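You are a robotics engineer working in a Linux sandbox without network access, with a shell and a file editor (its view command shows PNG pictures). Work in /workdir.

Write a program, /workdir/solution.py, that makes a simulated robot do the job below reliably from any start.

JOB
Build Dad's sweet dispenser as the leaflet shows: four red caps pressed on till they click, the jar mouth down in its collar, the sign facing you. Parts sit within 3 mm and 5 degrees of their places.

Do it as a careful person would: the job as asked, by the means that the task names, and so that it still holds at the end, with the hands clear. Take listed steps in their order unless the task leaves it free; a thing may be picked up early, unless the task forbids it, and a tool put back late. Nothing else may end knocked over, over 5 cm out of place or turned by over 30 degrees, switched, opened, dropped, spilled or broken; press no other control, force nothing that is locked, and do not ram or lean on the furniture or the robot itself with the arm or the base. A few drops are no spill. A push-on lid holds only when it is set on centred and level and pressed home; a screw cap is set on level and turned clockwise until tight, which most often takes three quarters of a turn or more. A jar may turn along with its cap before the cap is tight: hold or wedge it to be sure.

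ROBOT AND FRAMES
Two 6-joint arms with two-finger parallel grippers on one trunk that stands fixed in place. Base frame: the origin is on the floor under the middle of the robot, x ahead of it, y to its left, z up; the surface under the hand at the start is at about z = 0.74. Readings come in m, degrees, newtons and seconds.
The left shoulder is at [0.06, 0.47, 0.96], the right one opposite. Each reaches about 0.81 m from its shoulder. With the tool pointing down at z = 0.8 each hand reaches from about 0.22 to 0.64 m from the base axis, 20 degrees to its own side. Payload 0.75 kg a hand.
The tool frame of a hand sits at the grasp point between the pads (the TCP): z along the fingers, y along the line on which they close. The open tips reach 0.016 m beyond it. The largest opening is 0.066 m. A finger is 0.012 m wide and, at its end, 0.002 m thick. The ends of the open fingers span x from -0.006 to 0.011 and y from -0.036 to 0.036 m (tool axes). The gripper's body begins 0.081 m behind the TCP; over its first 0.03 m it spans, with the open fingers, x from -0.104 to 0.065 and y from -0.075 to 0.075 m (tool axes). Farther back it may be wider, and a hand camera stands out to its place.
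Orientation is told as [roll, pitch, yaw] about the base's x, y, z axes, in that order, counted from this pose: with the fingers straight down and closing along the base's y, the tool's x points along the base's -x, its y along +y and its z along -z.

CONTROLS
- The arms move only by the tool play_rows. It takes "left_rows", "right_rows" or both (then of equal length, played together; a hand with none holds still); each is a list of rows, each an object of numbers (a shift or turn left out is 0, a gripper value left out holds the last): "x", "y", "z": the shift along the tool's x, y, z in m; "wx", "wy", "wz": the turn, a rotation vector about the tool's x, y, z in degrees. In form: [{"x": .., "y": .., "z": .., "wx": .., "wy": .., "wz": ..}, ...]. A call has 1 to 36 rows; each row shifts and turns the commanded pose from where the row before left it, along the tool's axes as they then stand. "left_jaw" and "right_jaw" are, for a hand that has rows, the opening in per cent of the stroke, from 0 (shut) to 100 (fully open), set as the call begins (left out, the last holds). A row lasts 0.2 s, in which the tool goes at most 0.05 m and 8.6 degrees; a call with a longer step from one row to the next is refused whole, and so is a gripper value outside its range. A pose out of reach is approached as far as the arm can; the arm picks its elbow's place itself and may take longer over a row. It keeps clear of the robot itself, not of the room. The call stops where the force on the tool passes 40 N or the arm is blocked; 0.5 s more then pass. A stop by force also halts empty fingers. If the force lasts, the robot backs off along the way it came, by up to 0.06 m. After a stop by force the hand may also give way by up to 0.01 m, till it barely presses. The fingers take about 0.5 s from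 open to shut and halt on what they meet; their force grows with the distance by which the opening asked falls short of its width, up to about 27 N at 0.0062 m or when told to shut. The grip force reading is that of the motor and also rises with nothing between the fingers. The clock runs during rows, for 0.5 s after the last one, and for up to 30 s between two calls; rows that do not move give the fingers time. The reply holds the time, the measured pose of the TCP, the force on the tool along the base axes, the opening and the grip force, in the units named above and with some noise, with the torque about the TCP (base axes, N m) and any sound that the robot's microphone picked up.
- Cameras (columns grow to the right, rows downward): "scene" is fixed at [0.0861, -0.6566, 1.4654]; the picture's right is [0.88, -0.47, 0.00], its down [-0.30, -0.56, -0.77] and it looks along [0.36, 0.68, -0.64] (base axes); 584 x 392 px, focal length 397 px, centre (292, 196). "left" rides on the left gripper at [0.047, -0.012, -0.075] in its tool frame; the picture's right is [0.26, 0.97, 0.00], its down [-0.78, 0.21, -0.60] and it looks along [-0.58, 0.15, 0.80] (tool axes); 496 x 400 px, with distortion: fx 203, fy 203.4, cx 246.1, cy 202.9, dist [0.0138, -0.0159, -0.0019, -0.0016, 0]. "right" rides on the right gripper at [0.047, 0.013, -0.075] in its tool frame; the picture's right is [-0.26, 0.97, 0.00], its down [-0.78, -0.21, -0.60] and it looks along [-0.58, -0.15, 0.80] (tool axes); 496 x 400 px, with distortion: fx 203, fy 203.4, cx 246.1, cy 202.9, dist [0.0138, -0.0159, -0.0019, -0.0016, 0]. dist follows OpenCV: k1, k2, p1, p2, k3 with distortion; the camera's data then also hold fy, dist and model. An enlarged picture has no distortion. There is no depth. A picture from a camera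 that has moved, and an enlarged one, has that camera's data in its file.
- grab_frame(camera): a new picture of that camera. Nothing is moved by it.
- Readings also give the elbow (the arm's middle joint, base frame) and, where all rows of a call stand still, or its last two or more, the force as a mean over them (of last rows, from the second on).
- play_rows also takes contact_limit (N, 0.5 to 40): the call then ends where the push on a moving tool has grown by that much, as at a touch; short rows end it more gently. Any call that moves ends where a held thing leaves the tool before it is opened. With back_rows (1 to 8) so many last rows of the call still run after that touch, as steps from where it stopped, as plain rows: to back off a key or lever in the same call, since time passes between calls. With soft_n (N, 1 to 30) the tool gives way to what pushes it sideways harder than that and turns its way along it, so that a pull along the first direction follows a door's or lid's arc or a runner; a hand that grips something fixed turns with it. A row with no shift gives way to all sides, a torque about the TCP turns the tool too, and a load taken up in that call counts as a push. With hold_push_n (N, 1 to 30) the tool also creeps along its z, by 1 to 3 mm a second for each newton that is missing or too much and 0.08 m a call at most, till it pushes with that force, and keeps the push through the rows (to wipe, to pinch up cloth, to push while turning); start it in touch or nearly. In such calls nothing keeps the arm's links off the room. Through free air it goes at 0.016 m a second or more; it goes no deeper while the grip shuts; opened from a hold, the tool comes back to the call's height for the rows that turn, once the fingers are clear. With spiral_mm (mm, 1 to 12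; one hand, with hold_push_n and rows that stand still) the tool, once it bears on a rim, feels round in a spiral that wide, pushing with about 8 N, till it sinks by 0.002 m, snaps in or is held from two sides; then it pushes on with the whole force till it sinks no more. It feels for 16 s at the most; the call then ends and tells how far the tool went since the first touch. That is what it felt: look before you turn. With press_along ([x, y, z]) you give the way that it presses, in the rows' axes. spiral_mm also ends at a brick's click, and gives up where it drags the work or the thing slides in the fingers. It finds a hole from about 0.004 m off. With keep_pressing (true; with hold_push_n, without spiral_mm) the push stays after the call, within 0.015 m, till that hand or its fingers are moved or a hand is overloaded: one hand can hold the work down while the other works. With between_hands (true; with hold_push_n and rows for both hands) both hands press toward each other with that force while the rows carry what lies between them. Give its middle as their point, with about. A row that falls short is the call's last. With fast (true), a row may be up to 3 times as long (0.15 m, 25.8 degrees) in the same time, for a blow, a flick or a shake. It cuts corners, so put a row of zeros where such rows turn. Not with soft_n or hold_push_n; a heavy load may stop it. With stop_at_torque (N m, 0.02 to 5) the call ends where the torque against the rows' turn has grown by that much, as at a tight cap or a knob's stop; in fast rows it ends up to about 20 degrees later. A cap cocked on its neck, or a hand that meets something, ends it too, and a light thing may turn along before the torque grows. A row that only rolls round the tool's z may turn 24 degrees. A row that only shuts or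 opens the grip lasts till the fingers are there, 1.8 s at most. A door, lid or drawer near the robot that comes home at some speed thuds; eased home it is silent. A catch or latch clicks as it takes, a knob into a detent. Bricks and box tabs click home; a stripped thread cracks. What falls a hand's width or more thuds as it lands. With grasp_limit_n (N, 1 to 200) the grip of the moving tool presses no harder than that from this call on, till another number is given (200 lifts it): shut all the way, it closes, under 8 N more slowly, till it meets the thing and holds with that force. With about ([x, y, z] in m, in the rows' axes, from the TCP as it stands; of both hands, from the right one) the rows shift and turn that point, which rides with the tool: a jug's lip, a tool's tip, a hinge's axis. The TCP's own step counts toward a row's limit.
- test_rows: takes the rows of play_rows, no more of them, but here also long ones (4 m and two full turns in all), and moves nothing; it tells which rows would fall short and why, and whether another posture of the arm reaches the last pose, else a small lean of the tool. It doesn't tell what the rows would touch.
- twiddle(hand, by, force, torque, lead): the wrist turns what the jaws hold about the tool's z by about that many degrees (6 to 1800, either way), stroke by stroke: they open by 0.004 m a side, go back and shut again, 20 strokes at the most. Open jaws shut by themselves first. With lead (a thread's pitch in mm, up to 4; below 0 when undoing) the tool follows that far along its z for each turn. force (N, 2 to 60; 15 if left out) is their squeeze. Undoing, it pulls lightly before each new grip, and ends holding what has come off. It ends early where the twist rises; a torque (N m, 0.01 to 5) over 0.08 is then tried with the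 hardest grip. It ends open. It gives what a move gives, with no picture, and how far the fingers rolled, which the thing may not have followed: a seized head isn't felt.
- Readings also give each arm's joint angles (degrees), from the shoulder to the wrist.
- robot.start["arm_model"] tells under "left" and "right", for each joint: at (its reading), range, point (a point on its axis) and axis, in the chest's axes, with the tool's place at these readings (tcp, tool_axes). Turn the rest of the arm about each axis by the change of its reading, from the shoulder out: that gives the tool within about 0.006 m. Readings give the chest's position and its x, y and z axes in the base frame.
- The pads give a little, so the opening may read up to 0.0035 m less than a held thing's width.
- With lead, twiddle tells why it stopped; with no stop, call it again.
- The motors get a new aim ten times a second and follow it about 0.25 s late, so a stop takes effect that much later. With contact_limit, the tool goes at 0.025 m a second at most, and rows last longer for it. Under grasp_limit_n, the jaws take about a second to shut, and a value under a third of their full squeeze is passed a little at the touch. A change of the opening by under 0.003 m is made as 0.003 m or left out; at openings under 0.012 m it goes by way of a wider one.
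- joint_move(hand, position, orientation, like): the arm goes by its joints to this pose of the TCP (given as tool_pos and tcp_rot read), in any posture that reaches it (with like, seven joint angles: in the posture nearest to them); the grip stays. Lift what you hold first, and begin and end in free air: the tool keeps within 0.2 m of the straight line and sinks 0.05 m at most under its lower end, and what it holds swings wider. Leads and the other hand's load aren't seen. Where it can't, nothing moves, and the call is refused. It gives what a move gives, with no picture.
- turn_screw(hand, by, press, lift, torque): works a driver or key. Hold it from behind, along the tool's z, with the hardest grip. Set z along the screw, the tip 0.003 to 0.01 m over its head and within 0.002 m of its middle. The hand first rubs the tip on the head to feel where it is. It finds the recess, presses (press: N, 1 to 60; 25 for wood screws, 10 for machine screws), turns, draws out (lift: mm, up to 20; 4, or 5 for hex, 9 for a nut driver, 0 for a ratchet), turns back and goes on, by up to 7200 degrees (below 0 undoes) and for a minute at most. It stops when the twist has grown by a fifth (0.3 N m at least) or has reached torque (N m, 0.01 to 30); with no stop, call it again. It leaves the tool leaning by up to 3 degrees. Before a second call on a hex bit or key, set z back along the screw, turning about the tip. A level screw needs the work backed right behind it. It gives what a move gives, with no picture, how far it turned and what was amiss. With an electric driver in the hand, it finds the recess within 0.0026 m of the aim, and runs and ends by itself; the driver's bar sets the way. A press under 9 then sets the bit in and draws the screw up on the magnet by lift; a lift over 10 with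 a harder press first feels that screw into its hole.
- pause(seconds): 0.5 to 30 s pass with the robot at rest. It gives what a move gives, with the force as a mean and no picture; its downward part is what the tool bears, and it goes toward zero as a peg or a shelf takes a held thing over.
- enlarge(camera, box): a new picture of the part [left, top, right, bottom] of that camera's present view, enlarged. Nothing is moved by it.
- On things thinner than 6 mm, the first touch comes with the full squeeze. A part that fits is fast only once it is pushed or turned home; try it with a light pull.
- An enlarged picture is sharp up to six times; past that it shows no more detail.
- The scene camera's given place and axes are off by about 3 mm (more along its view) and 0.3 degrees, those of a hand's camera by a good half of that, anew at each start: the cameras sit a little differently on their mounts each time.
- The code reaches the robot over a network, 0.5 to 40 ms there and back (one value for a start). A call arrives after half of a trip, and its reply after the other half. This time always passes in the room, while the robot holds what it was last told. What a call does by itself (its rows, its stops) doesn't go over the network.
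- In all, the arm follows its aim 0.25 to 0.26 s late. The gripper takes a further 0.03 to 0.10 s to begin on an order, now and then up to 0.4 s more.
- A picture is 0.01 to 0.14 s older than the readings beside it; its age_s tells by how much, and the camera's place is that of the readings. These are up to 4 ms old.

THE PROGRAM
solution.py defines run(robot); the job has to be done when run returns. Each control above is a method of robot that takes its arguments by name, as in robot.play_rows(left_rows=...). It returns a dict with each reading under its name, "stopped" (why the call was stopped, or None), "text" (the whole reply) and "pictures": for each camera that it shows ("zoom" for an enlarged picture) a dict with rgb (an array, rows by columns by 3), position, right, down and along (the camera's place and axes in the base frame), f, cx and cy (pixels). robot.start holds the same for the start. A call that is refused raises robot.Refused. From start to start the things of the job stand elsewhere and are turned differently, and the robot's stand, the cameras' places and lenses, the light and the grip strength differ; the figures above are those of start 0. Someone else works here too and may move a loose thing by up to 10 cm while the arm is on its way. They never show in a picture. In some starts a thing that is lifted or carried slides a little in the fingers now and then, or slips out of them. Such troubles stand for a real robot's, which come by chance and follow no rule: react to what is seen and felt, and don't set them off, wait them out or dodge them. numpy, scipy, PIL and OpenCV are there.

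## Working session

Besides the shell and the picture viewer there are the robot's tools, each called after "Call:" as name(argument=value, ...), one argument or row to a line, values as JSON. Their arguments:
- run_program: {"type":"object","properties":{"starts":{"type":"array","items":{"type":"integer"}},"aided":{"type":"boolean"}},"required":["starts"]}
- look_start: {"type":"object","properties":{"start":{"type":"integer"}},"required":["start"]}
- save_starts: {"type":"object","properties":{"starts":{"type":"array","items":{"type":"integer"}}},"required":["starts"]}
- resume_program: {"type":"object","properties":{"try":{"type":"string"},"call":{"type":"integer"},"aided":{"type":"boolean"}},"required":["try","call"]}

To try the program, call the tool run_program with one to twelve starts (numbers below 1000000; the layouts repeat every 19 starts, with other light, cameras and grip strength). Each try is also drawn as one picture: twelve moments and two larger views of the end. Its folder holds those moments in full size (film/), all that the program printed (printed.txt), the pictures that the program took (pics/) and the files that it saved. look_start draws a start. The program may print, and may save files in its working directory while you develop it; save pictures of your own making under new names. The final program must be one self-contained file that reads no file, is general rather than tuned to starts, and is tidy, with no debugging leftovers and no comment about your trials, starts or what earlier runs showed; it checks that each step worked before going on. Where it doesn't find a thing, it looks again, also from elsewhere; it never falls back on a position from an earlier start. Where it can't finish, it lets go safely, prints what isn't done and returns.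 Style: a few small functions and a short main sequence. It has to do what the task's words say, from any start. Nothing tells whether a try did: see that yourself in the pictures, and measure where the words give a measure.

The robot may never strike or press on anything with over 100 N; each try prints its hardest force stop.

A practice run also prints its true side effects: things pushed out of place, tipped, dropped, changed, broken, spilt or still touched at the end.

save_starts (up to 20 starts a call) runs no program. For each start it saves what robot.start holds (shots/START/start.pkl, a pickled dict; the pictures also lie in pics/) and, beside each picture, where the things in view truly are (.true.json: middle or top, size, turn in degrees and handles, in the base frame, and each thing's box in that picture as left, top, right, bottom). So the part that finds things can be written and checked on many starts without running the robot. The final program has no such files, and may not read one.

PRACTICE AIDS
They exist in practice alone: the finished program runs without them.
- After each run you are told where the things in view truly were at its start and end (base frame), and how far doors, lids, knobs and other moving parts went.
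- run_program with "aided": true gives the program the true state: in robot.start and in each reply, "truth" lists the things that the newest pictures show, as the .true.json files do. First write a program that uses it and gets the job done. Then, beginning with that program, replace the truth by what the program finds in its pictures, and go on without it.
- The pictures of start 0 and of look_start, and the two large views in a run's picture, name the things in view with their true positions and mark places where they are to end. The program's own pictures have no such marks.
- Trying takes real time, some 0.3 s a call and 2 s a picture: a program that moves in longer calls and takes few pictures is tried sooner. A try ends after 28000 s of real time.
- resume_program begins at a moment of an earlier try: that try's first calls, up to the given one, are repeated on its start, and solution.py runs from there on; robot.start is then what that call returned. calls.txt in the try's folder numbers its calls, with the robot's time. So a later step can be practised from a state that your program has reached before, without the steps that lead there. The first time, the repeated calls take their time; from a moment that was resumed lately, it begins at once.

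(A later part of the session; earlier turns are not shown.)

```bash
cd /workdir && cat src/p3_arm.py && cat src/p4_see.py
```

```text
# ------------------------------------------------------------------------------------ arms

LINKS = [((0, 0, 0), Z), ((0, 0, 0), Y), ((60, 0, 300), Y), ((0, 0, 0), Z), ((0, 0, 300), Y), ((0, 0, 0), Z)]
UPPER_ARM, FOREARM, HAND = np.hypot(60, 300), 300.0, 199.7
JOINT_LOW, JOINT_HIGH = np.array([-150, -60, 33, -150, 15, -170]), np.array([150, 80, 160, 150, 121, 170])
SLACK = np.array([0.28, 0.7, 0.4, 0, 0, 0.2])
STIFFNESS = np.array([43, 265, 227, 28, 40, 20]) * 1000 * np.pi / 180
DOWN = pose(turn=(0, 180, 0))
FULL_GAP, PAD_GIVE, FINEST = 66.0, 3.7, 5.0
PAD, TIP = np.array([3.0, 0, 11]), np.array([3.0, 0, 16])


class Stuck(Exception):
    """A step that cannot be done as planned; it may name a thing that has to be looked for."""

    def __init__(self, why, thing=None):
        super().__init__(why)
        self.thing = thing


def frames(joints):
    """Poses of the six joints and of the tool, from the shoulder."""
    T, out = np.eye(4), []
    for (shift, axis), turn in zip(LINKS, joints):
        T = T @ pose(shift, axis * turn)
        out.append(T)
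    return out + [T @ pose((0, 0, HAND))]


def joints_for(T):
    """Joint angles for a tool pose given from the shoulder; out of reach the arm comes out straight."""
    wrist = T[:3, 3] - HAND * T[:3, 2]
    d = np.clip(norm(wrist), 50, UPPER_ARM + FOREARM - 1e-6)
    waist, crook = np.degrees(np.arctan2(wrist[1], wrist[0])), np.degrees(np.arctan2(60, 300))
    upper = angle(wrist, Z) - np.degrees(np.arccos((UPPER_ARM**2 + d**2 - FOREARM**2) / (2 * UPPER_ARM * d)))
    bend = np.degrees(np.arccos((d**2 - UPPER_ARM**2 - FOREARM**2) / (2 * UPPER_ARM * FOREARM)))
    R = (pose(turn=Z * waist) @ pose(turn=Y * (upper + bend)))[:3, :3].T @ T[:3, :3]
    hand = np.degrees([np.arctan2(R[1, 2], R[0, 2]), np.arccos(np.clip(R[2, 2], -1, 1)), np.arctan2(R[2, 1], -R[2, 0])])
    return np.r_[waist, upper - crook, bend + crook, hand]


def finger_corners(side):
    """One finger with its pad at y = 0."""
    rings = [box((-1.5, 8.4), (0, 1.5), (16, 16)), box((-22, 21), (5.5, 22.5), (-40, -40)),
             box(27, (6, 27), (-57, -50)), box(18, (6, 27), (-75, -75))]
    return np.vstack(rings) * [1, side, 1]


FINGERS = {side: Shape([finger_corners(side)], step=6) for side in (-1, 1)}
PALM = Shape([box(28, 75, (-102, -76)), box((28, 66), 30, (-102, -70)), box((-125, -28), 24, (-142, -95)),
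              box(36, 45, (-215, -102))], step=14)
LOWER_ARM = Shape([box(36, 40, (0, 325))], step=25)
TRUNK = Solid(box((0, 175), 600, (0, 836)))


def fingers(T, gap):
    """Shapes and poses of the fingers of a tool at T."""
    return [(FINGERS[side], T @ pose((0, side * gap / 2, 0))) for side in BOTH]


def camera_pose(picture):
    T = np.eye(4)
    T[:3, :3] = Rotation.from_matrix(np.c_[picture["right"], picture["down"], picture["along"]]).as_matrix()
    T[:3, 3] = 1000 * np.asarray(picture["position"])
    return T


def rows_through(T, poses):
    """Rows from a pose through further ones, as finely as the robot takes them, and the pose at which they end."""
    rows = []
    for end in poses:
        step = six(inv(T) @ end)
        step = np.r_[step[:3].round(1), step[3:].round(2)]
        rows.append(dict(zip(("x", "y", "z", "wx", "wy", "wz"), (step / np.repeat([1000, 1], 3)).round(4).tolist())))
        T = T @ from_six(step)
    return rows, T


def in_steps(start, end, pace):
    """Joint vectors from after start to end, with the tool going at most pace mm from one to the next."""
    count, excess = 0, 2
    while excess > 1:
        count = int(count * excess) + 1
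        path = [start + (end - start) * k / count for k in range(count + 1)]
        poses = [frames(q)[-1] for q in path]
        steps = np.array([six(inv(A) @ B) for A, B in zip(poses, poses[1:])])
        excess = max(norm(steps[:, :3]).max() / pace, norm(steps[:, 3:]).max() / min(8.2, pace / 2.5))
    return path[1:]


class Arm(Node):
    """One arm. Its pose is where the tool truly is: the readings, put right by the errors found so far.

    The errors are offsets of the joints, of the camera's mount and of the shoulder, six values each.
    A joint trails its command by its droop, and by its slack to the side from which it came.
    """

    ERROR_SPREAD = np.array([1.5, 1.5, 1.5, 5, 5, 5, 2, 2, 2, 0.2, 0.2, 0.2, 6, 6, 6, 0.3, 0.3, 0.3])

    def __init__(self, robot, name):
        super().__init__()
        self.robot, self.name, self.side = robot, name, 1 if name == "left" else -1
        self.shoulder = pose((60, 470 * self.side, 960))
        self.errors, self.other, self.spare = np.zeros(18), None, np.eye(4)
        self.watching, self.creeping, self.sounds = False, False, []
        self.load, self.grip, self.hold = None, None, Node(pose(PAD), self)
        self.read(robot.start)
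        self.command, self.goal = self.told_joints, self.told_joints
        self.droop, self.slack, self.heading = np.zeros(6), SLACK, np.zeros(6)
        self.lens = robot.start["pictures"][name]
        self.mount = inv(self.told) @ camera_pose(self.lens)

    def read(self, reply):
        T = pose(1000 * np.array(reply[self.name + "_tool_pos"]))
        T[:3, :3] = Rotation.from_euler("xyz", reply[self.name + "_tcp_rot"], degrees=True).as_matrix()
        self.reply, self.gap = reply, 1000 * reply[self.name + "_finger_gap"]
        self.set_told(T @ DOWN)

    def set_errors(self, errors):
        self.errors = errors
        self.set_told(self.told)

    def set_told(self, told):
        self.told, self.told_joints = told, joints_for(inv(self.shoulder) @ told)
        self.joints = self.told_joints + self.errors[:6]
        self.root = self.shoulder @ from_six(self.errors[12:])
        self.local = self.tool_at(self.joints)

    @property
    def eye(self):
        """The camera's pose in the tool's frame."""
        return from_six(self.errors[6:12]) @ self.mount

    def camera_for(self, told_joints, errors):
        tool = self.shoulder @ from_six(errors[12:]) @ frames(told_joints + errors[:6])[-1]
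        return tool @ from_six(errors[6:12]) @ self.mount

    def tool_at(self, joints):
        return self.root @ frames(joints)[-1]

    def solve(self, T):
        return joints_for(inv(self.root) @ T)

    def room(self, T):
        """How far the joints are from their limits, the elbow's being the stretched arm, and the palm from the trunk."""
        joints = self.solve(T) - self.errors[:6]
        palm = apply(self.shoulder @ frames(joints)[-1], PALM.points)
        return min((joints - JOINT_LOW).min(), (JOINT_HIGH - joints).min(), TRUNK.distance(palm).min())

    def body(self, joints, gap):
        """Shapes and poses of the fingers, the palm and the forearm."""
        links = frames(joints)
        T = self.root @ links[-1]
        return fingers(T, gap) + [(PALM, T), (LOWER_ARM, self.root @ links[3])]

    @property
    def clicked(self):
        """Whether the part last picked has clicked home, and has not popped off again."""
        return bool(self.sounds) and self.sounds[-1] != "pop"

    @property
    def holds(self):
        """Whether the load is still between the pads."""
        return self.load is not None and self.gap > min(self.grip.width - PAD_GIVE, 0.7 * self.grip.width)

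    @property
    def carried(self):
        """The load's pose in the tool's frame."""
        return self.hold.local @ self.load.local

    @property
    def bound_for(self):
        """The pose at which the last command would leave the tool if nothing held it back."""
        return self.tool_at(self.goal + self.errors[:6])

    def jacobian(self, point):
        """How a point on the tool shifts, and the tool turns, for each degree of each joint."""
        links = [self.root @ T for T in frames(self.joints)]
        axes = [(T[:3, :3] @ axis, T[:3, 3]) for T, (_, axis) in zip(links, LINKS)]
        return np.array([np.r_[np.radians(np.cross(axis, point - at)), axis] for axis, at in axes]).T

    def call(self, control, **arguments):
        try:
            return control(**arguments)
        except self.robot.Refused as refusal:
            self.goal = self.told_joints
            raise Stuck("a call for the %s arm was refused: %s" % (self.name, refusal))

    def play(self, commands, **options):
        """Send the arm through these commanded joint angles, one set a row."""
        self.watching, self.creeping, held = False, False, self.holds
        for some in (commands[first:first + 36] for first in range(0, len(commands), 36)):
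            rows, end = rows_through(frames(self.command)[-1] @ self.spare, [frames(q)[-1] for q in some])
            self.read(self.call(self.robot.play_rows, **{self.name + "_rows": rows}, **options))
            self.command, self.spare = some[-1], inv(frames(some[-1])[-1]) @ end
            self.sounds += re.findall(r"\b(snap|click|pop)\b", self.reply["text"])
            if self.reply["stopped"]:
                self.command, self.goal, self.heading = self.told_joints, self.told_joints, np.zeros(6)
                raise Stuck("the %s arm was stopped: %s" % (self.name, self.reply["stopped"]))
            if held and not self.holds:
                self.goal = self.told_joints
                raise Stuck("the %s has slipped out of the fingers" % self.load.name)

    def commands_for(self, path, pace):
        """Commands that take the arm through a list of joint vectors, at most pace mm a row."""
        commands, self.heading = [self.command], np.zeros(6)
        for end in (q - self.errors[:6] for q in path):
            moves = np.abs(end - self.goal) > 0.03
            self.heading = np.where(moves, np.sign(end - self.goal), self.heading)
            lead = np.where(moves, self.droop + self.slack * self.heading, commands[-1] - self.goal)
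            commands += in_steps(self.command, self.goal + lead, 40) if len(commands) == 1 else []
            commands += in_steps(commands[-1], end + lead, pace)
            self.goal = end
        return commands[1:]

    def follow(self, path, pace, free=True):
        """Go through a list of joint vectors and come to rest. In free air, learn from where the arm ends."""
        far, commands = np.abs(path[-1] - self.joints).max() > 4, self.commands_for(path, pace)
        self.play(commands + commands[-1:] * (4 if pace > 20 else 2))
        if free:
            self.learn(far)

    def learn(self, far=False):
        """Learn how the joints trail, and count further moves from where the arm has got to. For free air only."""
        lag = self.command - self.told_joints - self.droop
        surprise = lag - np.where(self.heading != 0, self.slack * self.heading, np.clip(lag, -self.slack, self.slack))
        slack = np.clip(self.slack + (not far) * 0.3 * surprise * self.heading, 0.6 * SLACK, 1.8 * SLACK)
        droop = self.droop + surprise * (1 if far else np.where(SLACK > 0, 0.3, 0.5))
        self.slack, self.droop = slack, np.clip(droop, -3, 3)
        self.command = self.command - (droop - self.droop)
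        self.goal = np.where(SLACK > 0, self.told_joints, self.command - self.droop)

    def slide(self, T, pace=15.0, free=True):
        """Go straight to a tool pose."""
        start = self.bound_for
        step = six(inv(start) @ T)
        count = int(max(norm(step[:3]) / 15, norm(step[3:]) / 6)) + 1
        self.follow([self.solve(between(start, T, (k + 1) / count)) for k in range(count)], pace, free)

    def creep(self, point, step, sweeps, level):
        """Shift a point on the tool a little and turn the tool (six values), sweeping it about by one (x, y) a row.

        The wrist and the sinking shoulder do this, as the other joints stick when they turn back; those join in
        only to keep the tool level.
        """
        J, start, move = self.jacobian(point), self.command.copy(), np.zeros(6)
        if not self.creeping:
            start[:3] -= (0.6 * self.slack * np.where(np.arange(6) == 1, 2 * np.minimum(self.heading, 0), self.heading))[:3]
        ways, joints = (range(6), range(6)) if level else ([0, 1, 2, 5], [1, 3, 4, 5])
        move[joints] = np.linalg.solve(J[np.ix_(ways, joints)], step[ways])
        path = np.linspace(start, start + move, len(sweeps))
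        path[:, 3:] += sweeps @ np.linalg.inv(J[[0, 1, 5], 3:])[:, :2].T
        self.play(list(path) + [start + move] * 2)
        self.goal, self.creeping = np.where(SLACK > 0, self.told_joints, self.command - self.droop), True

    def press(self, T, point, force):
        """Aim at a tool pose, and so far beyond it that a point which is held back pushes with this force."""
        self.follow([self.solve(T) + force @ np.degrees(self.jacobian(point)[:3]) / STIFFNESS], 4, False)

    def relax(self):
        """Stop pressing on whatever holds the arm back."""
        self.play(in_steps(self.command, self.told_joints + self.droop, 15) + [self.told_joints + self.droop] * 2)
        self.goal, self.heading = self.told_joints, np.zeros(6)

    def jaw(self, gap):
        self.play([self.command] * 3, **{self.name + "_jaw": float(np.clip(100 * gap / FULL_GAP, 0, 100))})

    def picture(self, points=None, margin=1.15):
        """An enlarged picture of the hand's camera that holds these points, with at most FINEST pixels a mm."""
        size, centre = np.array(self.lens["rgb"].shape[1::-1], float), np.array([self.lens["cx"], self.lens["cy"]])
        low, high = np.zeros(2), size
        if points is not None:
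            P = apply(inv(self.pose @ self.eye), points)
            pixels = np.clip(self.lens["f"] * P[:, :2] / np.maximum(P[:, 2:], 10) + centre, 0, size)
            least = max(1 / 6, self.lens["f"] / (FINEST * max(P[:, 2].min(), 10)))
            half = size / 2 * min(max((margin * np.ptp(pixels, axis=0) / size).max(), least), 1)
            middle = np.clip((pixels.min(0) + pixels.max(0)) / 2, half, size - half)
            low, high = middle - half, middle + half
        data = self.call(self.robot.enlarge, camera=self.name, box=np.r_[low, high].round(1).tolist())["pictures"]["zoom"]
        self.set_told(camera_pose(data) @ inv(self.mount))
        return View(data, self)

# ------------------------------------------------------------------------------------ pictures

HEADINGS, TRUST = 12, 20


class View(Node):
    """A picture without distortion from a hand's camera; its pose is the camera's."""

    def __init__(self, data, arm):
        super().__init__(arm.pose @ arm.eye)
        self.rgb, self.f, self.centre = data["rgb"], data["f"], np.array([data["cx"], data["cy"]]) - 0.5
        self.size, self.told_joints = np.array(self.rgb.shape[1::-1]), arm.told_joints
        self.fingers = [(shape, inv(self.pose) @ T) for shape, T in fingers(arm.pose, arm.gap)]
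        self.other_arm = [(shape, inv(self.pose) @ T) for shape, T in arm.other.body(arm.other.joints, arm.other.gap)]
        self.logs = np.log(cv2.GaussianBlur(self.rgb.astype(np.float32), (0, 0), 1.5) + 6)
        self.tone = cv2.GaussianBlur(np.sqrt(self.rgb.astype(np.float32)) * 16, (0, 0), 0.8)

    def project(self, points):
        """Pixels of points that are given in the camera's frame."""
        return self.f * points[..., :2] / np.maximum(points[..., 2:], 1.0) + self.centre

    def inside(self, pixels, margin=3):
        return ((pixels > margin) & (pixels < self.size - 1 - margin)).all(-1)

    def normals(self, points, along):
        """Unit normals of edges in the picture, and their pixels for each mm of length."""
        tangent = self.project(points + 0.1 * along) - self.project(points - 0.1 * along)
        size = norm(tangent) + 1e-9
        return tangent[:, ::-1] * [1, -1] / size[:, None], size / 0.2

    def shows(self, points, blockers):
        """Which points of the camera's frame are hidden neither by a finger nor by one of these things."""
        seen = self.inside(self.project(points)) & (points[:, 2] > 10)
        covers = [(shape, T, 1.0) for shape, T in self.fingers] + [(shape, T, 2.5) for shape, T in self.other_arm]
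        covers += [(t.shape, inv(self.pose) @ t.pose, -0.3 if t.seat is not None else -2.5) for t in blockers]
        for shape, T, grow in covers:
            middle = apply(T, shape.middle)
            near = seen & (norm(np.cross(points, middle)) < (shape.radius + 2) * norm(points))
            if near.any():
                seen[near] = ~shape.hides(inv(T)[:3, 3], apply(inv(T), points[near]), grow)
        return seen

    def edges_near(self, pixels, normals, reach):
        """Offsets and strengths of the colour steps across each pixel."""
        s = np.arange(-reach - 2, reach + 2.1, 1.0)
        profile = 0
        for t in (-2, -1, 0, 1, 2):
            at = ((pixels + t * normals[:, ::-1] * [1, -1])[:, None] + s[:, None] * normals[:, None]).astype(np.float32)
            profile = profile + cv2.remap(self.tone, at[..., 0], at[..., 1], cv2.INTER_LINEAR, None, cv2.BORDER_REPLICATE)
        step = norm(profile[:, 2:] - profile[:, :-2]) / 10
        left, mid, right = step[:, :-2], step[:, 1:-1], step[:, 2:]
        offsets = s[2:-2] + np.clip(0.5 * (right - left) / np.maximum(2 * mid - left - right, 1e-6), -1, 1)
        return offsets, np.where((mid > left) & (mid >= right) & (mid > 1.5), mid, 0)

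    def edge_maps(self, spread):
        """For each heading, how strong an edge of that heading lies within spread pixels."""
        gx, gy = cv2.Sobel(self.tone, -1, 1, 0) / 8, cv2.Sobel(self.tone, -1, 0, 1) / 8
        xx, yy, xy = [cv2.GaussianBlur(g.sum(2), (0, 0), 1.0) for g in (gx * gx, gy * gy, gx * gy)]
        power, heading = np.sqrt(np.hypot(xx - yy, 2 * xy)), np.arctan2(2 * xy, xx - yy) / 2
        power = np.maximum(power - 1, 0)
        disc = cv2.getStructuringElement(cv2.MORPH_ELLIPSE, (2 * int(spread) + 1,) * 2)
        maps = [cv2.dilate(power / (power + 3) * np.cos(heading - k * np.pi / HEADINGS) ** 16, disc) for k in range(HEADINGS)]
        return np.array([cv2.GaussianBlur(m, (0, 0), 0.3 + spread / 2) for m in maps])

    def tinted(self, thing):
        """How well the picture has a thing's colour where it stands."""
        pixels = self.project(apply(inv(self.pose) @ thing.pose, thing.kind.patches))
        u, v = pixels[self.inside(pixels)].round().astype(int).T
        return thing.kind.colour(self.logs[v, u]).sum() / max(len(u), 1)

    def finger_mask(self):
        mask = np.zeros(self.rgb.shape[:2], np.uint8)
        for shape, T in self.fingers:
            points = apply(T, np.vstack([shape.points, shape.corners]))
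            pixels = np.clip(self.project(points[points[:, 2] > 5]), -2e4, 2e4)
            cv2.fillConvexPoly(mask, cv2.convexHull(pixels.astype(np.int32)), 1)
        return mask > 0


class Edges:
    """The points on a thing's edges that a view shows."""

    def __init__(self, view, thing, others):
        self.view, self.thing = view, thing
        C = inv(view.pose) @ thing.pose
        ids = thing.shape.outline(inv(C)[:3, 3])
        blockers = [t for t in others if t is not thing and t.local is not None and not t.kind.clear]
        self.ids = ids[view.shows(apply(C, thing.shape.points[ids]), blockers)]
        self.shown = len(self.ids) / max(len(ids), 1)

    def measure(self, blur):
        """Offsets to the nearest edges of the picture, their weights, and their gradients in the room."""
        view, shape = self.view, self.thing.shape
        C = inv(view.pose) @ self.thing.pose
        P = apply(C, shape.points[self.ids])
        normals, scale = view.normals(P, shape.along[self.ids] @ C[:3, :3].T)
        self.pixels = view.project(P)
        offsets, strength = view.edges_near(self.pixels, normals, int(2.2 * blur + 2))
        merit = strength / (strength + 4) * np.exp(-offsets**2 / (2 * blur**2))
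        best = (np.arange(len(P)), merit.argmax(1))
        self.share = np.minimum(shape.length[self.ids] * scale, 8) / 8
        self.support = np.clip(((strength * np.exp(-offsets**2 / 2.5)).max(1) - 1.3) / 2.2, 0, 1)
        gradient = np.c_[normals, -(normals * P[:, :2]).sum(1) / P[:, 2]] * view.f / P[:, 2:]
        return offsets[best], merit[best] * self.share, gradient @ view.pose[:3, :3].T


def agreement(edges):
    """The part of these model edges that the pictures bear out."""
    edges = [e for e in edges if len(e.ids) >= 5]
    for e in edges:
        e.measure(1.2)
    return float(sum((e.support * e.share).sum() for e in edges) / (sum(e.share.sum() for e in edges) + 1))


def fit(views, things, loose, others=(), blurs=(5, 4, 3, 2, 1.5, 1.2, 1.2)):
    """Move the loose nodes (node: six spreads) until the things' edges lie on those of the views.

    One thing in one view counts as TRUST measurements at most, as its errors go together. Gives the agreement.
    """
    nodes, moved = list(loose), np.zeros(6 * len(loose))
    stiffness = np.concatenate([1 / np.square(loose[n]) for n in nodes])
    for stage, blur in enumerate(blurs):
        if stage % 3 == 0:
            edges = [Edges(v, t, list(others) or things) for v in views for t in things]
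        H, g = np.diag(stiffness), -stiffness * moved
        for e in (e for e in edges if len(e.ids) >= 5):
            offsets, weights, gradient = e.measure(blur)
            points, J = apply(e.thing.pose, e.thing.shape.points[e.ids]), np.zeros((len(offsets), len(g)))
            for k, node in enumerate(nodes):
                sign, T = (node in e.thing.chain()) - (node is e.view), node.pose
                if sign:
                    lever = np.radians(np.cross(points - T[:3, 3], gradient))
                    J[:, 6 * k:6 * k + 6] = sign * np.c_[gradient @ T[:3, :3], lever @ T[:3, :3]]
            weights = weights / max(1.0, weights.sum() / TRUST) / max(1.0, blur / 1.5) ** 2
            H, g = H + J.T @ (J * weights[:, None]), g + J.T @ (weights * offsets)
        step = np.linalg.solve(H, g)
        moved += step
        for k, node in enumerate(nodes):
            node.local = node.local @ from_six(step[6 * k:6 * k + 6])
    return agreement(edges)


def rank_poses(view, thing, turns, shifts, spread, count):
    """The poses, each one of the turns moved by one of the shifts, that suit the picture best."""
    maps, hidden, colour = view.edge_maps(spread), view.finger_mask(), thing.kind.colour(view.logs)
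    shape, moves, found = thing.shape, (shifts @ view.pose[:3, :3]).astype(np.float32), []

    def mean_at(values, points, weights, moves):
        pixels = view.project(points.astype(np.float32)[None] + moves[:, None]) + 0.5
        u, v = [np.clip(pixels[..., k], 0, view.size[k] - 1).astype(int) for k in (0, 1)]
        seen = (view.inside(pixels) & ~hidden[v, u]) * weights
        return (values(v, u) * seen).sum(1) / np.maximum(seen.sum(1), 0.6 * weights.sum())

    for T in turns:
        C = inv(view.pose) @ T
        tinted = mean_at(lambda v, u: colour[v, u], apply(C, thing.kind.patches), np.ones(len(thing.kind.patches)), moves)
        kept = np.flatnonzero(tinted > 0.25)
        if len(kept):
            ids = shape.outline(inv(C)[:3, 3] - shifts[kept].mean(0) @ T[:3, :3], 160)
            P = apply(C, shape.points[ids])
            normals, scale = view.normals(P + moves[kept].mean(0), shape.along[ids] @ C[:3, :3].T)
            heading = np.round(np.arctan2(normals[:, 1], normals[:, 0]) * HEADINGS / np.pi).astype(int) % HEADINGS
            score = mean_at(lambda v, u: maps[heading, v, u], P, shape.length[ids] * scale, moves[kept]) * (0.4 + 0.6 * tinted[kept])
            found += [(score[k], pose(shifts[kept[k]]) @ T) for k in np.argsort(-score)[:2]]
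    return [T for _, T in sorted(found, key=lambda f: -f[0])[:count]]


def best_fit(view, thing, poses, spreads, others=()):
    """Fit a thing from each of these poses and leave it at the best; gives its agreement."""
    results = [(0.0, thing.local)]
    for T in poses:
        thing.put(T, thing.parent)
        results.append((fit([view], [thing], {thing: spreads}, others), thing.local))
    best, thing.local = max(results, key=lambda r: r[0])
    return best


def grid(reach, step):
    return np.array([(x, y, 0) for x in span(reach, step) for y in span(reach, step)], float)
```

```bash
cd /workdir && cat src/p2_kit.py && cat src/p6_grip.py && cat dev/harness.py && cat res.sh cl.sh
```

```text
# ------------------------------------------------------------------------------------ the kit
# Each part's frame is that of the finished dispenser: x to the right, y to the back, z up.

TABLE, TRAY_FLOOR, BASE_THICK, RACK_DEPTH = 740.0, 6.0, 30.0, 12.0
BOTH = (-1, 1)
OAK, PINE, BIRCH, GLASS = (0.33, -0.3, 0.28), (0.22, -0.31, 0.26), (0.1, -0.17, 0.2), (-0.2, 0.03, 0.2)
TEAL, RED, GREY = (-0.65, 0.08, 0.4), (0.95, -0.06, 0.45), (0.03, 0.03, 0.19)


class Kind:
    """What is known of one sort of part.

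    tint, patches: its colour, and points of its body that show it.
    grips: (point, closing axis, width) for the pads.
    twins: turns about z that leave it the same.
    depth: how far it goes into its seat.
    """

    def __init__(self, shape, tint, patches, grips=(), twins=(0,), depth=0.0, clear=False):
        self.shape, self.tint, self.patches = shape, tint, np.array(patches, float)
        self.grips, self.twins, self.depth, self.clear = grips, twins, depth, clear

    def colour(self, logs):
        """How well pixels, given as logarithms, have this kind's tint: (red - green, blue - green, tolerance)."""
        if self.tint is None:
            return np.ones(logs.shape[:-1], np.float32)
        off = np.hypot(logs[..., 0] - logs[..., 1] - self.tint[0], logs[..., 2] - logs[..., 1] - self.tint[1])
        return np.exp(-(off / self.tint[2]) ** 4)


class Thing(Node):
    """A part, the base or a tray. A part has a seat, given from the base."""

    def __init__(self, name, kind, seat=None):
        super().__init__()
        self.name, self.kind, self.shape, self.seat = name, kind, kind.shape, seat
        self.grips_tried = []

    @property
    def corners(self):
        return apply(self.pose, self.shape.corners)

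    @property
    def middle(self):
        return apply(self.pose, self.shape.middle)


class Seat(Node):
    """Where a part goes, on the base or a tray: how deep it goes in there, and the kind of thing that takes it.

    A sheet that is well into deep grooves is left to glide down the rest of them.
    """

    def __init__(self, local, parent, depth, host):
        super().__init__(local, parent)
        self.depth, self.host, self.glide = depth, host, 28.0 if depth > 50 else 0.0

    @property
    def handover(self):
        """The pose at which the hand lets go."""
        return raised(self.pose, self.glide)


def peg(radius, tip, low, high, x, y):
    return lathe([(radius, low), (radius, high - 2.3), (tip, high)], (x, y, 0), sides=16)


def grips_round(height, width):
    return [((0, 0, height), pose(turn=Z * yaw)[:3, 0], width) for yaw in range(0, 180, 15)]


def sheet(half_width, height, tint, twins, depth, clear=False):
    return Kind(Shape([box(half_width, 2, (0, height))]), tint, box(half_width - 8, 0.1, (22, height - 8)),
                [((x, 0, height - 13), Y, 4) for x in (0, -11, 11)], twins, depth, clear)


def tray(fittings, slots):
    rim = [box(150, (s * 141, s * 145), (0, 14)) for s in BOTH] + [box((s * 146, s * 150), 145, (0, 14)) for s in BOTH]
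    patches = [(x, y, TRAY_FLOOR) for x in span(130, 65) for y in span(125, 62)]
    return Kind(Shape([box(150, 145, (0, TRAY_FLOOR))] + rim + fittings, slots, step=4.1), BIRCH, patches)


ANY_TURN = tuple(range(0, 360, 15))
BASE = Kind(Shape([box(100, 85, (-28, 0))] + [peg(3.7, 2.9, 0, 9.5, 0, y) for y in (5, 45)],
                  [box((s * 34 - 9.5, s * 34 + 9.5), (-17.5, 67.5), (-12, 0)) for s in BOTH]
                  + [rod(23.8, -5, 0, (0, -51, 0)), box((40.5, 91.5), (-64.5, -59.5), (-10, 0))]),
            OAK, box(75, 65, (0, 0)), [((0, y, -4), X, 49) for y in (15, 0, 30)] + [((0, 5, 9.5), a, 7.4) for _, a, _ in grips_round(0, 0)])
CHUTE = Kind(Shape([np.array([(x, y, z) for x in (-24, 24) for y, z in ((-42, 0), (42, 0), (42, 37.8), (-42, 12))])]),
             TEAL, box(15, 32, (8, 10)), [((0, y, z), X, 48) for y, z in ((8, 12), (24, 23), (-25, 11))], depth=9.5)
BOARD = Kind(Shape([box(8.9, 41.9, (0, 112))] + [peg(3, 1.9, 112, 132.5, 0, 20 * s) for s in BOTH],
                   [box((3.7, 8.9), (s * 31.65, s * 36.75), (52, 112)) for s in BOTH] + [box(8.9, 5.7, (81, 112))]),
             PINE, box(3, 25, (30, 95)), [((0, 0, 72), X, 17.8)], depth=12)
DRUM = Kind(Shape([rod(23, -23.8, 23.8, axis=0), rod(4.9, -46, 48, axis=0, sides=16),
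                   lathe([(14, 48), (16, 50), (16, 59), (14, 61)], axis=0)]),
            RED, box((52, 57), 5, 5), [((x, 0, 0), Y, 46) for x in (4, -4, 12)], depth=49)
PANE = sheet(29.5, 59.5, None, (0, 180), 60, clear=True)
PANEL = sheet(29.5, 59.5, TEAL, (0, 180), 60)
SIGN = sheet(25, 46, GREY, (0,), 10)
PLATE = Kind(Shape([box(46, 42, (0, 11.9)), rod(28.5, 11.9, 26)],
                   [rod(24.4, 11.9, 26), rod(18, 0, 11.9)] + [rod(3.85, 0, 11.9, (34 * a, 20 * b, 0), sides=16) for a in BOTH for b in BOTH]),
             PINE, box(38, 34, (11, 11)), grips_round(20, 57), (0, 180), 20.5)
CAP = Kind(Shape([lathe([(8, 0), (8, 12), (7.8, 12.9), (7.2, 13.7), (5.7, 14.8), (2.7, 15.8), (0, 16)], sides=24)]),
           RED, box(3, 3, (5, 11)), grips_round(10.5, 16), ANY_TURN, 8.6)
JAR = Kind(Shape([np.vstack([rounded(24.6, 11.3, 94.8), rounded(26.8, 13.5, 92.2), rounded(26.8, 13.5, 28.7), rod(22.6, 17, 17)]),
                  rod(22.6, 0, 17)]),
           GLASS, box(14, 14, (40, 80)), [((0, 0, 74), a, 54) for a in (X, Y)], (0, 90, 180, 270), 14, clear=True)
DISH = Kind(Shape([lathe([(20.8, 0), (27, 17)])], [lathe([(20, 1.4), (26.6, 17)])]),
            GREY, box(12, 12, (5, 12)), grips_round(16.5, 53), ANY_TURN, 5)
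WOODWORK_TRAY = tray([box((-121, -10), (16.5, 123.5), (6, 17.5))] + [box((x - 4.8, x + 4.8), (-89, -63), (6, 38)) for x in (11, 80)],
                     [box((x - 9.5, x + 9.5), (27.5, 112.5), (10, 17.5)) for x in (-100, -30)]
                     + [box((x - 4.8, x + 4.8), (-81.7, -70.3), (28, 38)) for x in (11, 80)])
FITTINGS_TRAY = tray([box(135, (93, 117), (6, 22))],
                     [box((x - half, x + half), (102.4, 107.6), (10, 22)) for x, half in ((-92, 26), (0, 30.5), (92, 30.5))])
SHEETS = (PANEL, SIGN, PANE)
WOODWORK, FITTINGS = (BOARD, DRUM, CHUTE, DISH), SHEETS + (PLATE, CAP, JAR)
HOSTS = {DRUM: BOARD, PANE: BOARD, PANEL: BOARD, PLATE: BOARD, CAP: BOARD, JAR: PLATE}
RACK_SLOTS = {BOARD: [(-100, 70, 10), (-30, 70, 10)], DRUM: [(45.5, -76, 33)],
              PANE: [(92, 105, 10), (0, 105, 10)], PANEL: [(0, 105, 10), (92, 105, 10)], SIGN: [(-92, 105, 10)]}


def leaflet_parts():
    """The parts in the order of the leaflet's steps."""
    caps = [Thing("cap %d" % (k + 1), CAP, flat(x, y, 111.9)) for k, (x, y) in enumerate(((-34, 45), (-34, 5), (34, 45), (34, 5)))]
    return [Thing("chute", CHUTE, flat(0, 25, 0)), Thing("right side board", BOARD, flat(34, 25, -12, 180)),
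            Thing("left side board", BOARD, flat(-34, 25, -12)), Thing("drum", DRUM, flat(0, 25, 73.9)),
            Thing("acrylic pane", PANE, flat(0, -9.2, 40)), Thing("back panel", PANEL, flat(0, 59.2, 40)),
            Thing("top plate", PLATE, flat(0, 25, 100)), *caps, Thing("jar", JAR, flat(0, 25, 111.9)),
            Thing("dish", DISH, flat(0, -51, -5)), Thing("sign", SIGN, flat(66, -62, -10))]

# ------------------------------------------------------------------------------------ planning grips

HOVER = 20.0


class Grip:
    """A way to hold a part: the tool's pose in the part's frame, and the part's width between the pads."""

    def __init__(self, tool, width, rank):
        self.tool, self.width, self.rank = tool, width, rank


def all_grips(thing):
    """The grips on a thing that leave room for the hand; those that were tried before rank lower."""
    grips = []
    for rank, (point, axis, width) in enumerate(thing.kind.grips):
        for closing, lean in itertools.product((np.array(axis), -np.array(axis)), range(-50, 51, 10)):
            T = pose(point)
            T[:3, :3] = np.c_[np.cross(closing, -Z), closing, -Z]
            tool = T @ pose(turn=Y * lean) @ pose(-PAD)
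            aloft, body = raised(tool, 1000), [(thing.shape, pose(Z * 1000))]
            room = min(clearance([(PALM, aloft)], body, 15) / 15, clearance(fingers(aloft, width + 9), body, 4) / 4)
            tried = sum(norm(six(inv(tool) @ other)) < 16 for other in thing.grips_tried)
            if room > 0.3:
                grips.append(Grip(tool, width, (len(thing.kind.grips) < 9) * 0.2 * rank + 4 * (1 - room) ** 2 + 2 * tried))
    return grips


def stand_off(thing, T, tool):
    """How far to draw back along the tool until the tips are well above a thing that stands at T."""
    return (apply(T, thing.shape.corners)[:, 2].max() + 22 - apply(tool, TIP)[2]) / max(-tool[2, 2], 0.6)


def strain(arm, tools, easy=62):
    """What these tool poses cost in lean and in stretch of the arm; infinite out of reach."""
    joints = [arm.solve(T) - arm.errors[:6] for T in tools]
    room, elbow = min(arm.room(T) for T in tools), min(q[2] for q in joints)
    if room < 3 or max(np.abs(q - joints[0]).max() for q in joints) > 60:
        return np.inf
    return (angle(tools[0][:3, 2], -Z) / 30) ** 2 + (max(0, easy - elbow) / 14) ** 2 + (max(0, 12 - room) / 8) ** 2


class Station:
    """Equally good poses at which a part is taken or left, and what that costs an arm with some grip."""

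    def __init__(self, bench, thing, poses, lift, slack, easy=62):
        self.thing, self.poses, self.lift, self.slack, self.easy = thing, poses, lift, slack, easy
        self.standing, self.strains, self.crowdings = bench.standing([thing]), {}, {}

    def gap(self, grip):
        return min(FULL_GAP, grip.width + self.slack)

    def tools(self, grip, T):
        tool = T @ grip.tool
        return [tool, raised(tool, self.lift), backed(tool, stand_off(self.thing, T, tool))]

    def options(self, arm, grip):
        """(strain, key, pose) for each pose, the easiest first."""
        options = []
        for T in self.poses:
            tool = T @ grip.tool
            key = (arm, (tool.round(2) + 0.0).tobytes())
            if key not in self.strains:
                self.strains[key] = strain(arm, self.tools(grip, T), self.easy) if tool[2, 2] < -0.55 else np.inf
            options.append((self.strains[key], key, T))
        return sorted(options, key=lambda option: option[0])

    def crowding(self, arm, grip, T):
        tool, lifted, away = self.tools(grip, T)
        cost = 0.0
        for at in (tool, between(tool, away, 0.4), away, lifted):
            body = arm.body(arm.solve(at), FULL_GAP if at is away else self.gap(grip))
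            for shapes, wanted in ((body[:2], min(5, self.slack / 2 - 0.5)), (body[2:], 15)):
                share = clearance(shapes, self.standing, wanted) / wanted
                if share < 0.3:
                    return np.inf
                cost = max(cost, 4 * (1 - share) ** 2)
        return cost

    def cost(self, arm, grip, limit):
        """The least cost under the limit, and the pose that has it."""
        best = (limit, None)
        for cost, key, T in self.options(arm, grip):
            if cost < best[0]:
                if key not in self.crowdings:
                    self.crowdings[key] = self.crowding(arm, grip, T)
                if cost + self.crowdings[key] < best[0]:
                    best = (cost + self.crowdings[key], T)
        return best


class Move:
    """One pick and put: which arm, which grip, and the part's pose at the end, which may be that of a seat."""

    def __init__(self, cost, arm=None, grip=None, target=None):
        self.cost, self.arm, self.grip, self.target = cost, arm, grip, target
        self.part, self.seat = None, None


def best_move(arms, source, station, grips, limit=np.inf):
    """The cheapest move from one station (none for a part in hand) to another that costs less than the limit."""
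    options, best = [], Move(limit)
    for arm, grip in itertools.product(arms, grips):
        least = grip.rank + (source.options(arm, grip)[0][0] if source else 0)
        if least < limit:
            options.append((least + station.options(arm, grip)[0][0], arm, grip))
    for least, arm, grip in sorted(options, key=lambda option: option[0]):
        if least >= best.cost:
            break
        put, target = station.cost(arm, grip, best.cost - grip.rank)
        if target is not None:
            take, start = source.cost(arm, grip, best.cost - grip.rank - put) if source else (0, target)
            if start is not None:
                best = Move(take + put + grip.rank, arm, grip, target)
    return best


def free_spots(bench, part, shunned):
    """Poses at which a part can be put down with room round it, and well away from the shunned things.

    They are well spread, and those between the arms come first.
    """
    shape, standing, places, spots = part.shape, bench.standing([part]), [], []
    foot = shape.corners[shape.corners[:, 2] < shape.corners[:, 2].min() + 12] * [1, 1, 0]
    wide, front = np.vstack([foot + 5 * np.sign(foot), foot / 2]), max(t.corners[:, 0].min() for t in bench.trays)
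    for offset, yaw in itertools.product(grid(378, 18), (0, 90, 180, 270)[:4 // len(part.kind.twins) or 1]):
        if -90 < offset[1] < 180:
            T = flat(*apply(bench.base.pose, offset)[:2], 0, yaw_of(bench.base.pose) + yaw)
            floors, under = bench.floor(apply(T, wide)), apply(flat(*offset, yaw), wide) - Z
            firm = BASE.shape.holds(under).all() if floors[0] == TABLE + BASE_THICK else apply(T, wide)[:, 0].min() > front
            if firm and np.ptp(floors) == 0 and all(norm(T[:2, 3] - t.middle[:2]) > t.shape.radius + 85 for t in shunned):
                places.append(raised(T, floors[0] - shape.corners[:, 2].min()))
    for T in sorted(places, key=lambda T: max(norm(T[:2, 3] - arm.shoulder[:2, 3]) for arm in bench.arms)):
        apart = all(norm(six(inv(spot) @ T)) > 17 + len(spots) for spot in spots)
        if apart and len(spots) < 48 and clearance([(shape, raised(T, 7))], standing, 6.5) > 6:
            spots.append(T)
    return spots


def plan_move(bench, part, regrip=False, shunned=()):
    """The next move of a part: to its seat, or else to a spot or a slot from which another grip takes it there.

    With things to shun it only goes to a spot away from them. None if there is no such move.
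    """
    holders, grips, seats = [arm for arm in bench.arms if arm.load is part], all_grips(part), bench.seats(part)
    arms, firsts = holders or bench.arms, [Grip(inv(arm.carried), arm.grip.width, 0) for arm in holders] or grips
    source = None if holders else Station(bench, part, [part.pose], 35, 16)
    places = Station(bench, part, [seat.handover for seat in seats], seats[0].depth - seats[0].glide + HOVER, 8, 85)
    best = Move(np.inf) if shunned else best_move(arms, source, places, firsts)
    best.cost += 100 * (regrip and bool(holders))
    if best.cost > 9:
        tips = [apply(T, shape.corners)[:, 2].min() for arm in holders for shape, T in fingers(inv(arm.carried), arm.gap)]
        drop = max([0] + [part.shape.corners[:, 2].min() + 3.5 - tip for tip in tips])
        seats += bench.slots(part)
        slots = [slot.pose for slot in bench.slots(part) if all(norm(t.pose[:3, 3] - slot.pose[:3, 3]) > 9 for t in bench.riding(slot.parent))]
        for spot in slots + ([] if part.kind in SHEETS else free_spots(bench, part, shunned)):
            station = Station(bench, part, [spot], HOVER + RACK_DEPTH, 16)
            above = Station(bench, part, [raised(spot, drop)], HOVER, 16) if drop else station
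            first = best_move(arms, source, above, firsts, best.cost - 4)
            second = best_move(bench.arms, station, places, grips, best.cost - 4 - first.cost) if first.arm else first
            if second.arm:
                best, best.cost = first, first.cost + second.cost + 4
    if best.arm:
        best.part, best.seat = part, next((seat for seat in seats if np.allclose(seat.handover, best.target)), None)
        return best


def plan_room(bench, part):
    """The move that takes away a loose neighbour which keeps the hands from a part."""
    others = [t for t in bench.loose() if t.local is not None and t.kind not in SHEETS + (DRUM,) and t is not part]
    near = [t for t in others if norm(t.middle - part.middle) < 140 and not any(arm.load for arm in bench.arms)]
    for other in sorted(near, key=lambda t: norm(t.middle[:2] - part.middle[:2])):
        place, other.local = other.local, None
        helps = plan_move(bench, part)
        other.local = place
        move = helps and plan_move(bench, other, shunned=(part, bench.base))
        if move:
            return move
    raise Stuck("no grip takes the %s to its place" % part.name)


def base_goal(bench):
    """The base's pose at the front of the mat, square to the trays, and the middle of the gap between them."""
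    left, right = [apply(tray.pose, (150 * side, -145, 0)) for tray, side in zip(bench.trays, (1, -1))]
    middle, play = (left + right) / 2, max(0, (left[1] - right[1]) / 2 - 113)
    yaw = np.mean([yaw_of(tray.pose) for tray in bench.trays])
    y = np.clip(15, middle[1] - play, middle[1] + play)
    return flat(max(365, middle[0] + 30), y, TABLE + BASE_THICK, yaw), middle[1]
import pickle,time,os,sys,traceback
import numpy as np, cv2
import core
from core import *
np.set_printoptions(precision=1,suppress=True,linewidth=200)
class Rec:
    def __init__(s,robot):
        s.robot=robot; s.start=robot.start; s.Refused=robot.Refused; s.n=0; s.truth={}; s.note(robot.start); s.log=[]
    def note(s,r):
        tr=r.get('truth')
        if tr: s.truth=tr['things'] if isinstance(tr,dict) else tr
    def __getattr__(s,n):
        if n.startswith('__'): raise AttributeError(n)
        def f(**k):
            r=getattr(s.robot,n)(**k); s.n+=1; s.note(r); return r
        return f
_log=None
def log(*a):
    global _log
    if _log is None or _log.name!=os.path.abspath('log.txt'): _log=open(os.path.abspath('log.txt'),'a')
    print(*a,file=_log,flush=True)
def overlay(view,things,others=None,scale=1):
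    im=cv2.resize(np.clip(255*(view.rgb/255.)**.8,0,255).astype('u1'),None,fx=scale,fy=scale,interpolation=cv2.INTER_CUBIC)
    for t in things:
        e=Edges(view,t,others or things)
        if len(e.ids)<5: continue
        e.measure(1.2)
        for p,a in zip(e.pixels,e.support): cv2.circle(im,tuple(np.round((p+0.5)*scale*16-8).astype(int)),9,(0,255,0) if a>0.5 else (255,0,255),-1,cv2.LINE_AA,4)
    return im
# ---- logging of notes, views, checkpoints
VIEWS=[]; CUR={}
def install_hooks(R,b,keep=True):
    os.makedirs('v',exist_ok=True); CUR.update(R=R,b=b,view=None)
    def flush():
        while VIEWS:
            v=VIEWS.pop(); ts=[]
            for t in b.known():
                n=Thing(t.name,t.kind); n.put(CUR['poses'].get(t.name,t.pose)); ts.append(n)
            cv2.imwrite('v/%03d.jpg'%v.n,np.hstack([np.clip(255*(v.rgb/255.)**.8,0,255).astype('u1'),overlay(v,ts)])[...,::-1],[1,92])
            if keep: pickle.dump(dict(tag=str(v.n),arm=v.hand,rgb=v.rgb,f=v.f,centre=v.centre,pose=v.pose,fingers=[T for _,T in v.fingers],other=[T for _,T in v.other_arm],truth=v.truth,tool=v.tool,gap=v.gap,prior=v.prior,post={t.name:t.pose for t in ts},load=v.load),open('v/%03d.pkl'%v.n,'wb'))
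    CUR['flush']=flush; CUR['poses']={}
    if not hasattr(Arm,'_pic'): Arm._pic,Arm._play=Arm.picture,Arm.play
    def pic(a,*x,**k):
        v=Arm._pic(a,*x,**k); v.n,v.hand,v.truth,v.tool,v.gap=R.n,a.name,R.truth,a.pose,a.gap; v.prior={t.name:t.pose for t in b.known()}; v.load=a.load and a.load.name; VIEWS.append(v); return v
    def play(a,*x,**k):
        flush(); p0=a.pose
        try: Arm._play(a,*x,**k)
        finally:
            g=a.bound_for; print('#%d %s rows %d want'%(R.n,a.name[0],len(x[0])),(g-p0)[:3,3],'miss',(a.pose-g)[:3,3],'dq',a.told_joints-a.goal,'lag',a.command-a.told_joints,'h',''.join('-0+'[int(h)+1] for h in a.heading),'droop',a.droop,'slack',a.slack[:3],'gap %.1f'%a.gap,'F',np.array(a.reply[a.name+'_contact_force']),k or '',file=open('moves.txt','a'))
        extra=[l for l in a.reply['text'].split('\n') if not l.startswith(('time','left','right','chest','stops so far'))]
        if any(extra): log('#%d TEXT'%R.n,*extra)
    Arm.picture,Arm.play=pic,play
    core.note=lambda *a:log('#%d'%R.n,*[np.round(x,1) if isinstance(x,(float,np.floating)) else x for x in a])
def save_state(tag):
    R,b=CUR['R'],CUR['b']; CUR['flush'](); nodes=[b.base]+b.trays+b.parts+b.arms+[a.hold for a in b.arms]
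    st=dict(n=R.n,nodes=[(n.local,nodes.index(n.parent) if n.parent else None) for n in nodes],arms=[(a.errors,(a.command,a.droop,a.goal,a.heading,a.slack),a.mount,{k:v for k,v in a.lens.items()},nodes.index(a.load) if a.load else None,a.told,a.gap) for a in b.arms])
    pickle.dump(st,open('state_%s.pkl'%tag,'wb')); log('== state',tag,'call',R.n,'time',b.arms[0].reply['time'],b.arms[1].reply['time'],'cpu %.0f'%time.process_time())
def load_state(R,fn,start):
    st=pickle.load(open(fn,'rb')); R.n=st['n']; real=R.start; R.start=pickle.load(open(f'/workdir/shots/{start%19}/start.pkl','rb')); b=Bench(R); R.start=real
    nodes=[b.base]+b.trays+b.parts+b.arms+[a.hold for a in b.arms]
    for n,(l,p) in zip(nodes,st['nodes']): n.local,n.parent=l,None if p is None else nodes[p]
    for a,(e,aim,m,lens,ld,told,gap) in zip(b.arms,st['arms']):
        a.errors,(a.command,a.droop,a.goal,a.heading,a.slack),a.mount,a.lens,a.load,a.gap=e,(*aim,SLACK)[:5],m,lens,None if ld is None else nodes[ld],gap; a.set_told(told)
        if 'left_tool_pos' in real: a.read(real)
    for p in b.parts:
        if p.parent is None and p.local is not None:
            for s in b.slots(p):
                if norm(six(inv(s.pose)@p.pose))<9: p.put(s.pose,s.parent); break
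    return b
#!/bin/bash
# res.sh RUNDIR TAG : make solution.py resume from that state; prints the call number
S=${1##*start}; sed "s#^RESUME=None#RESUME=(\"/workdir/runs/$1/state_$2.pkl\",$S)#" dev/full.py > solution.py; grep "== state $2 " runs/$1/log.txt
#!/bin/bash
# compact log: cl.sh RUN [from] [to] ; creeps on one line
./lg.sh $1 "${4:-align|lower| gap}" | awk -v a=${2:-0} -v b=${3:-99999} '{n=substr($1,2)+0; if($1 ~ /^#/) cur=n} cur<a||cur>b{next} /creep/{gsub(/[\[\]]/," "); printf "%s|%.0f,%.0f,%s ",$3,$4,$5,$6; c=1; next} {if(c) print ""; c=0; print}' | sed -E 's/-0\.? /0 /g; s/-0,/0,/g; s/\. / /g'
```

```bash
cd /workdir && ls runs/053_start138/ && ls runs/053_start138/pics | awk -F_ '$1>=715 && $1<=800' | grep png | tr '\n' ' ' && awk '$1+0>=735 && $1+0<=790' runs/053_start138/calls.txt | cut -c1-260
```

```text
calls.txt
film
film.png
pics
printed.txt
solution.py
717_zoom.png 718_zoom.png 726_zoom.png 727_zoom.png 737_zoom.png 744_zoom.png 748_zoom.png 749_zoom.png 751_zoom.png 752_zoom.png 762_zoom.png 763_zoom.png 769_zoom.png 770_zoom.png 781_zoom.png 782_zoom.png 792_zoom.png 795_zoom.png 797_zoom.png 735 1457.4 s play_rows
736 1457.4 s enlarge
737 1461.2 s play_rows
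738 1461.2 s enlarge
739 1466.2 s play_rows
740 1466.2 s enlarge
741 1475.6 s play_rows
742 1476.3 s play_rows
743 1477.7 s play_rows
744 1477.7 s enlarge
745 1479.2 s play_rows
746 1480.7 s play_rows
747 1482.1 s play_rows
748 1483.4 s play_rows
749 1484.7 s play_rows
750 1487.1 s play_rows
751 1487.1 s enlarge
752 1490.8 s play_rows
753 1497.4 s play_rows
754 1497.4 s enlarge
755 1497.4 s enlarge
756 1499.6 s play_rows
757 1499.6 s enlarge
758 1499.6 s enlarge
759 1501.3 s play_rows
760 1502.6 s play_rows
761 1504.0 s play_rows
762 1505.3 s play_rows
763 1506.6 s play_rows
764 1508.0 s play_rows
765 1509.3 s play_rows
766 1510.7 s play_rows
767 1512.0 s play_rows
768 1513.3 s play_rows
769 1514.7 s play_rows
770 1516.0 s play_rows
771 1517.3 s play_rows
772 1521.9 s play_rows
773 1527.6 s play_rows
774 1533.4 s play_rows
775 1539.1 s play_rows
776 1539.2 s enlarge
777 1539.2 s enlarge
778 1540.7 s play_rows
779 1542.1 s play_rows
780 1543.4 s play_rows
781 1543.5 s enlarge
782 1543.5 s enlarge
783 1545.0 s play_rows
784 1546.3 s play_rows
785 1547.7 s play_rows
786 1549.0 s play_rows
787 1550.4 s play_rows
788 1551.7 s play_rows
789 1553.0 s play_rows
790 1554.4 s play_rows
```

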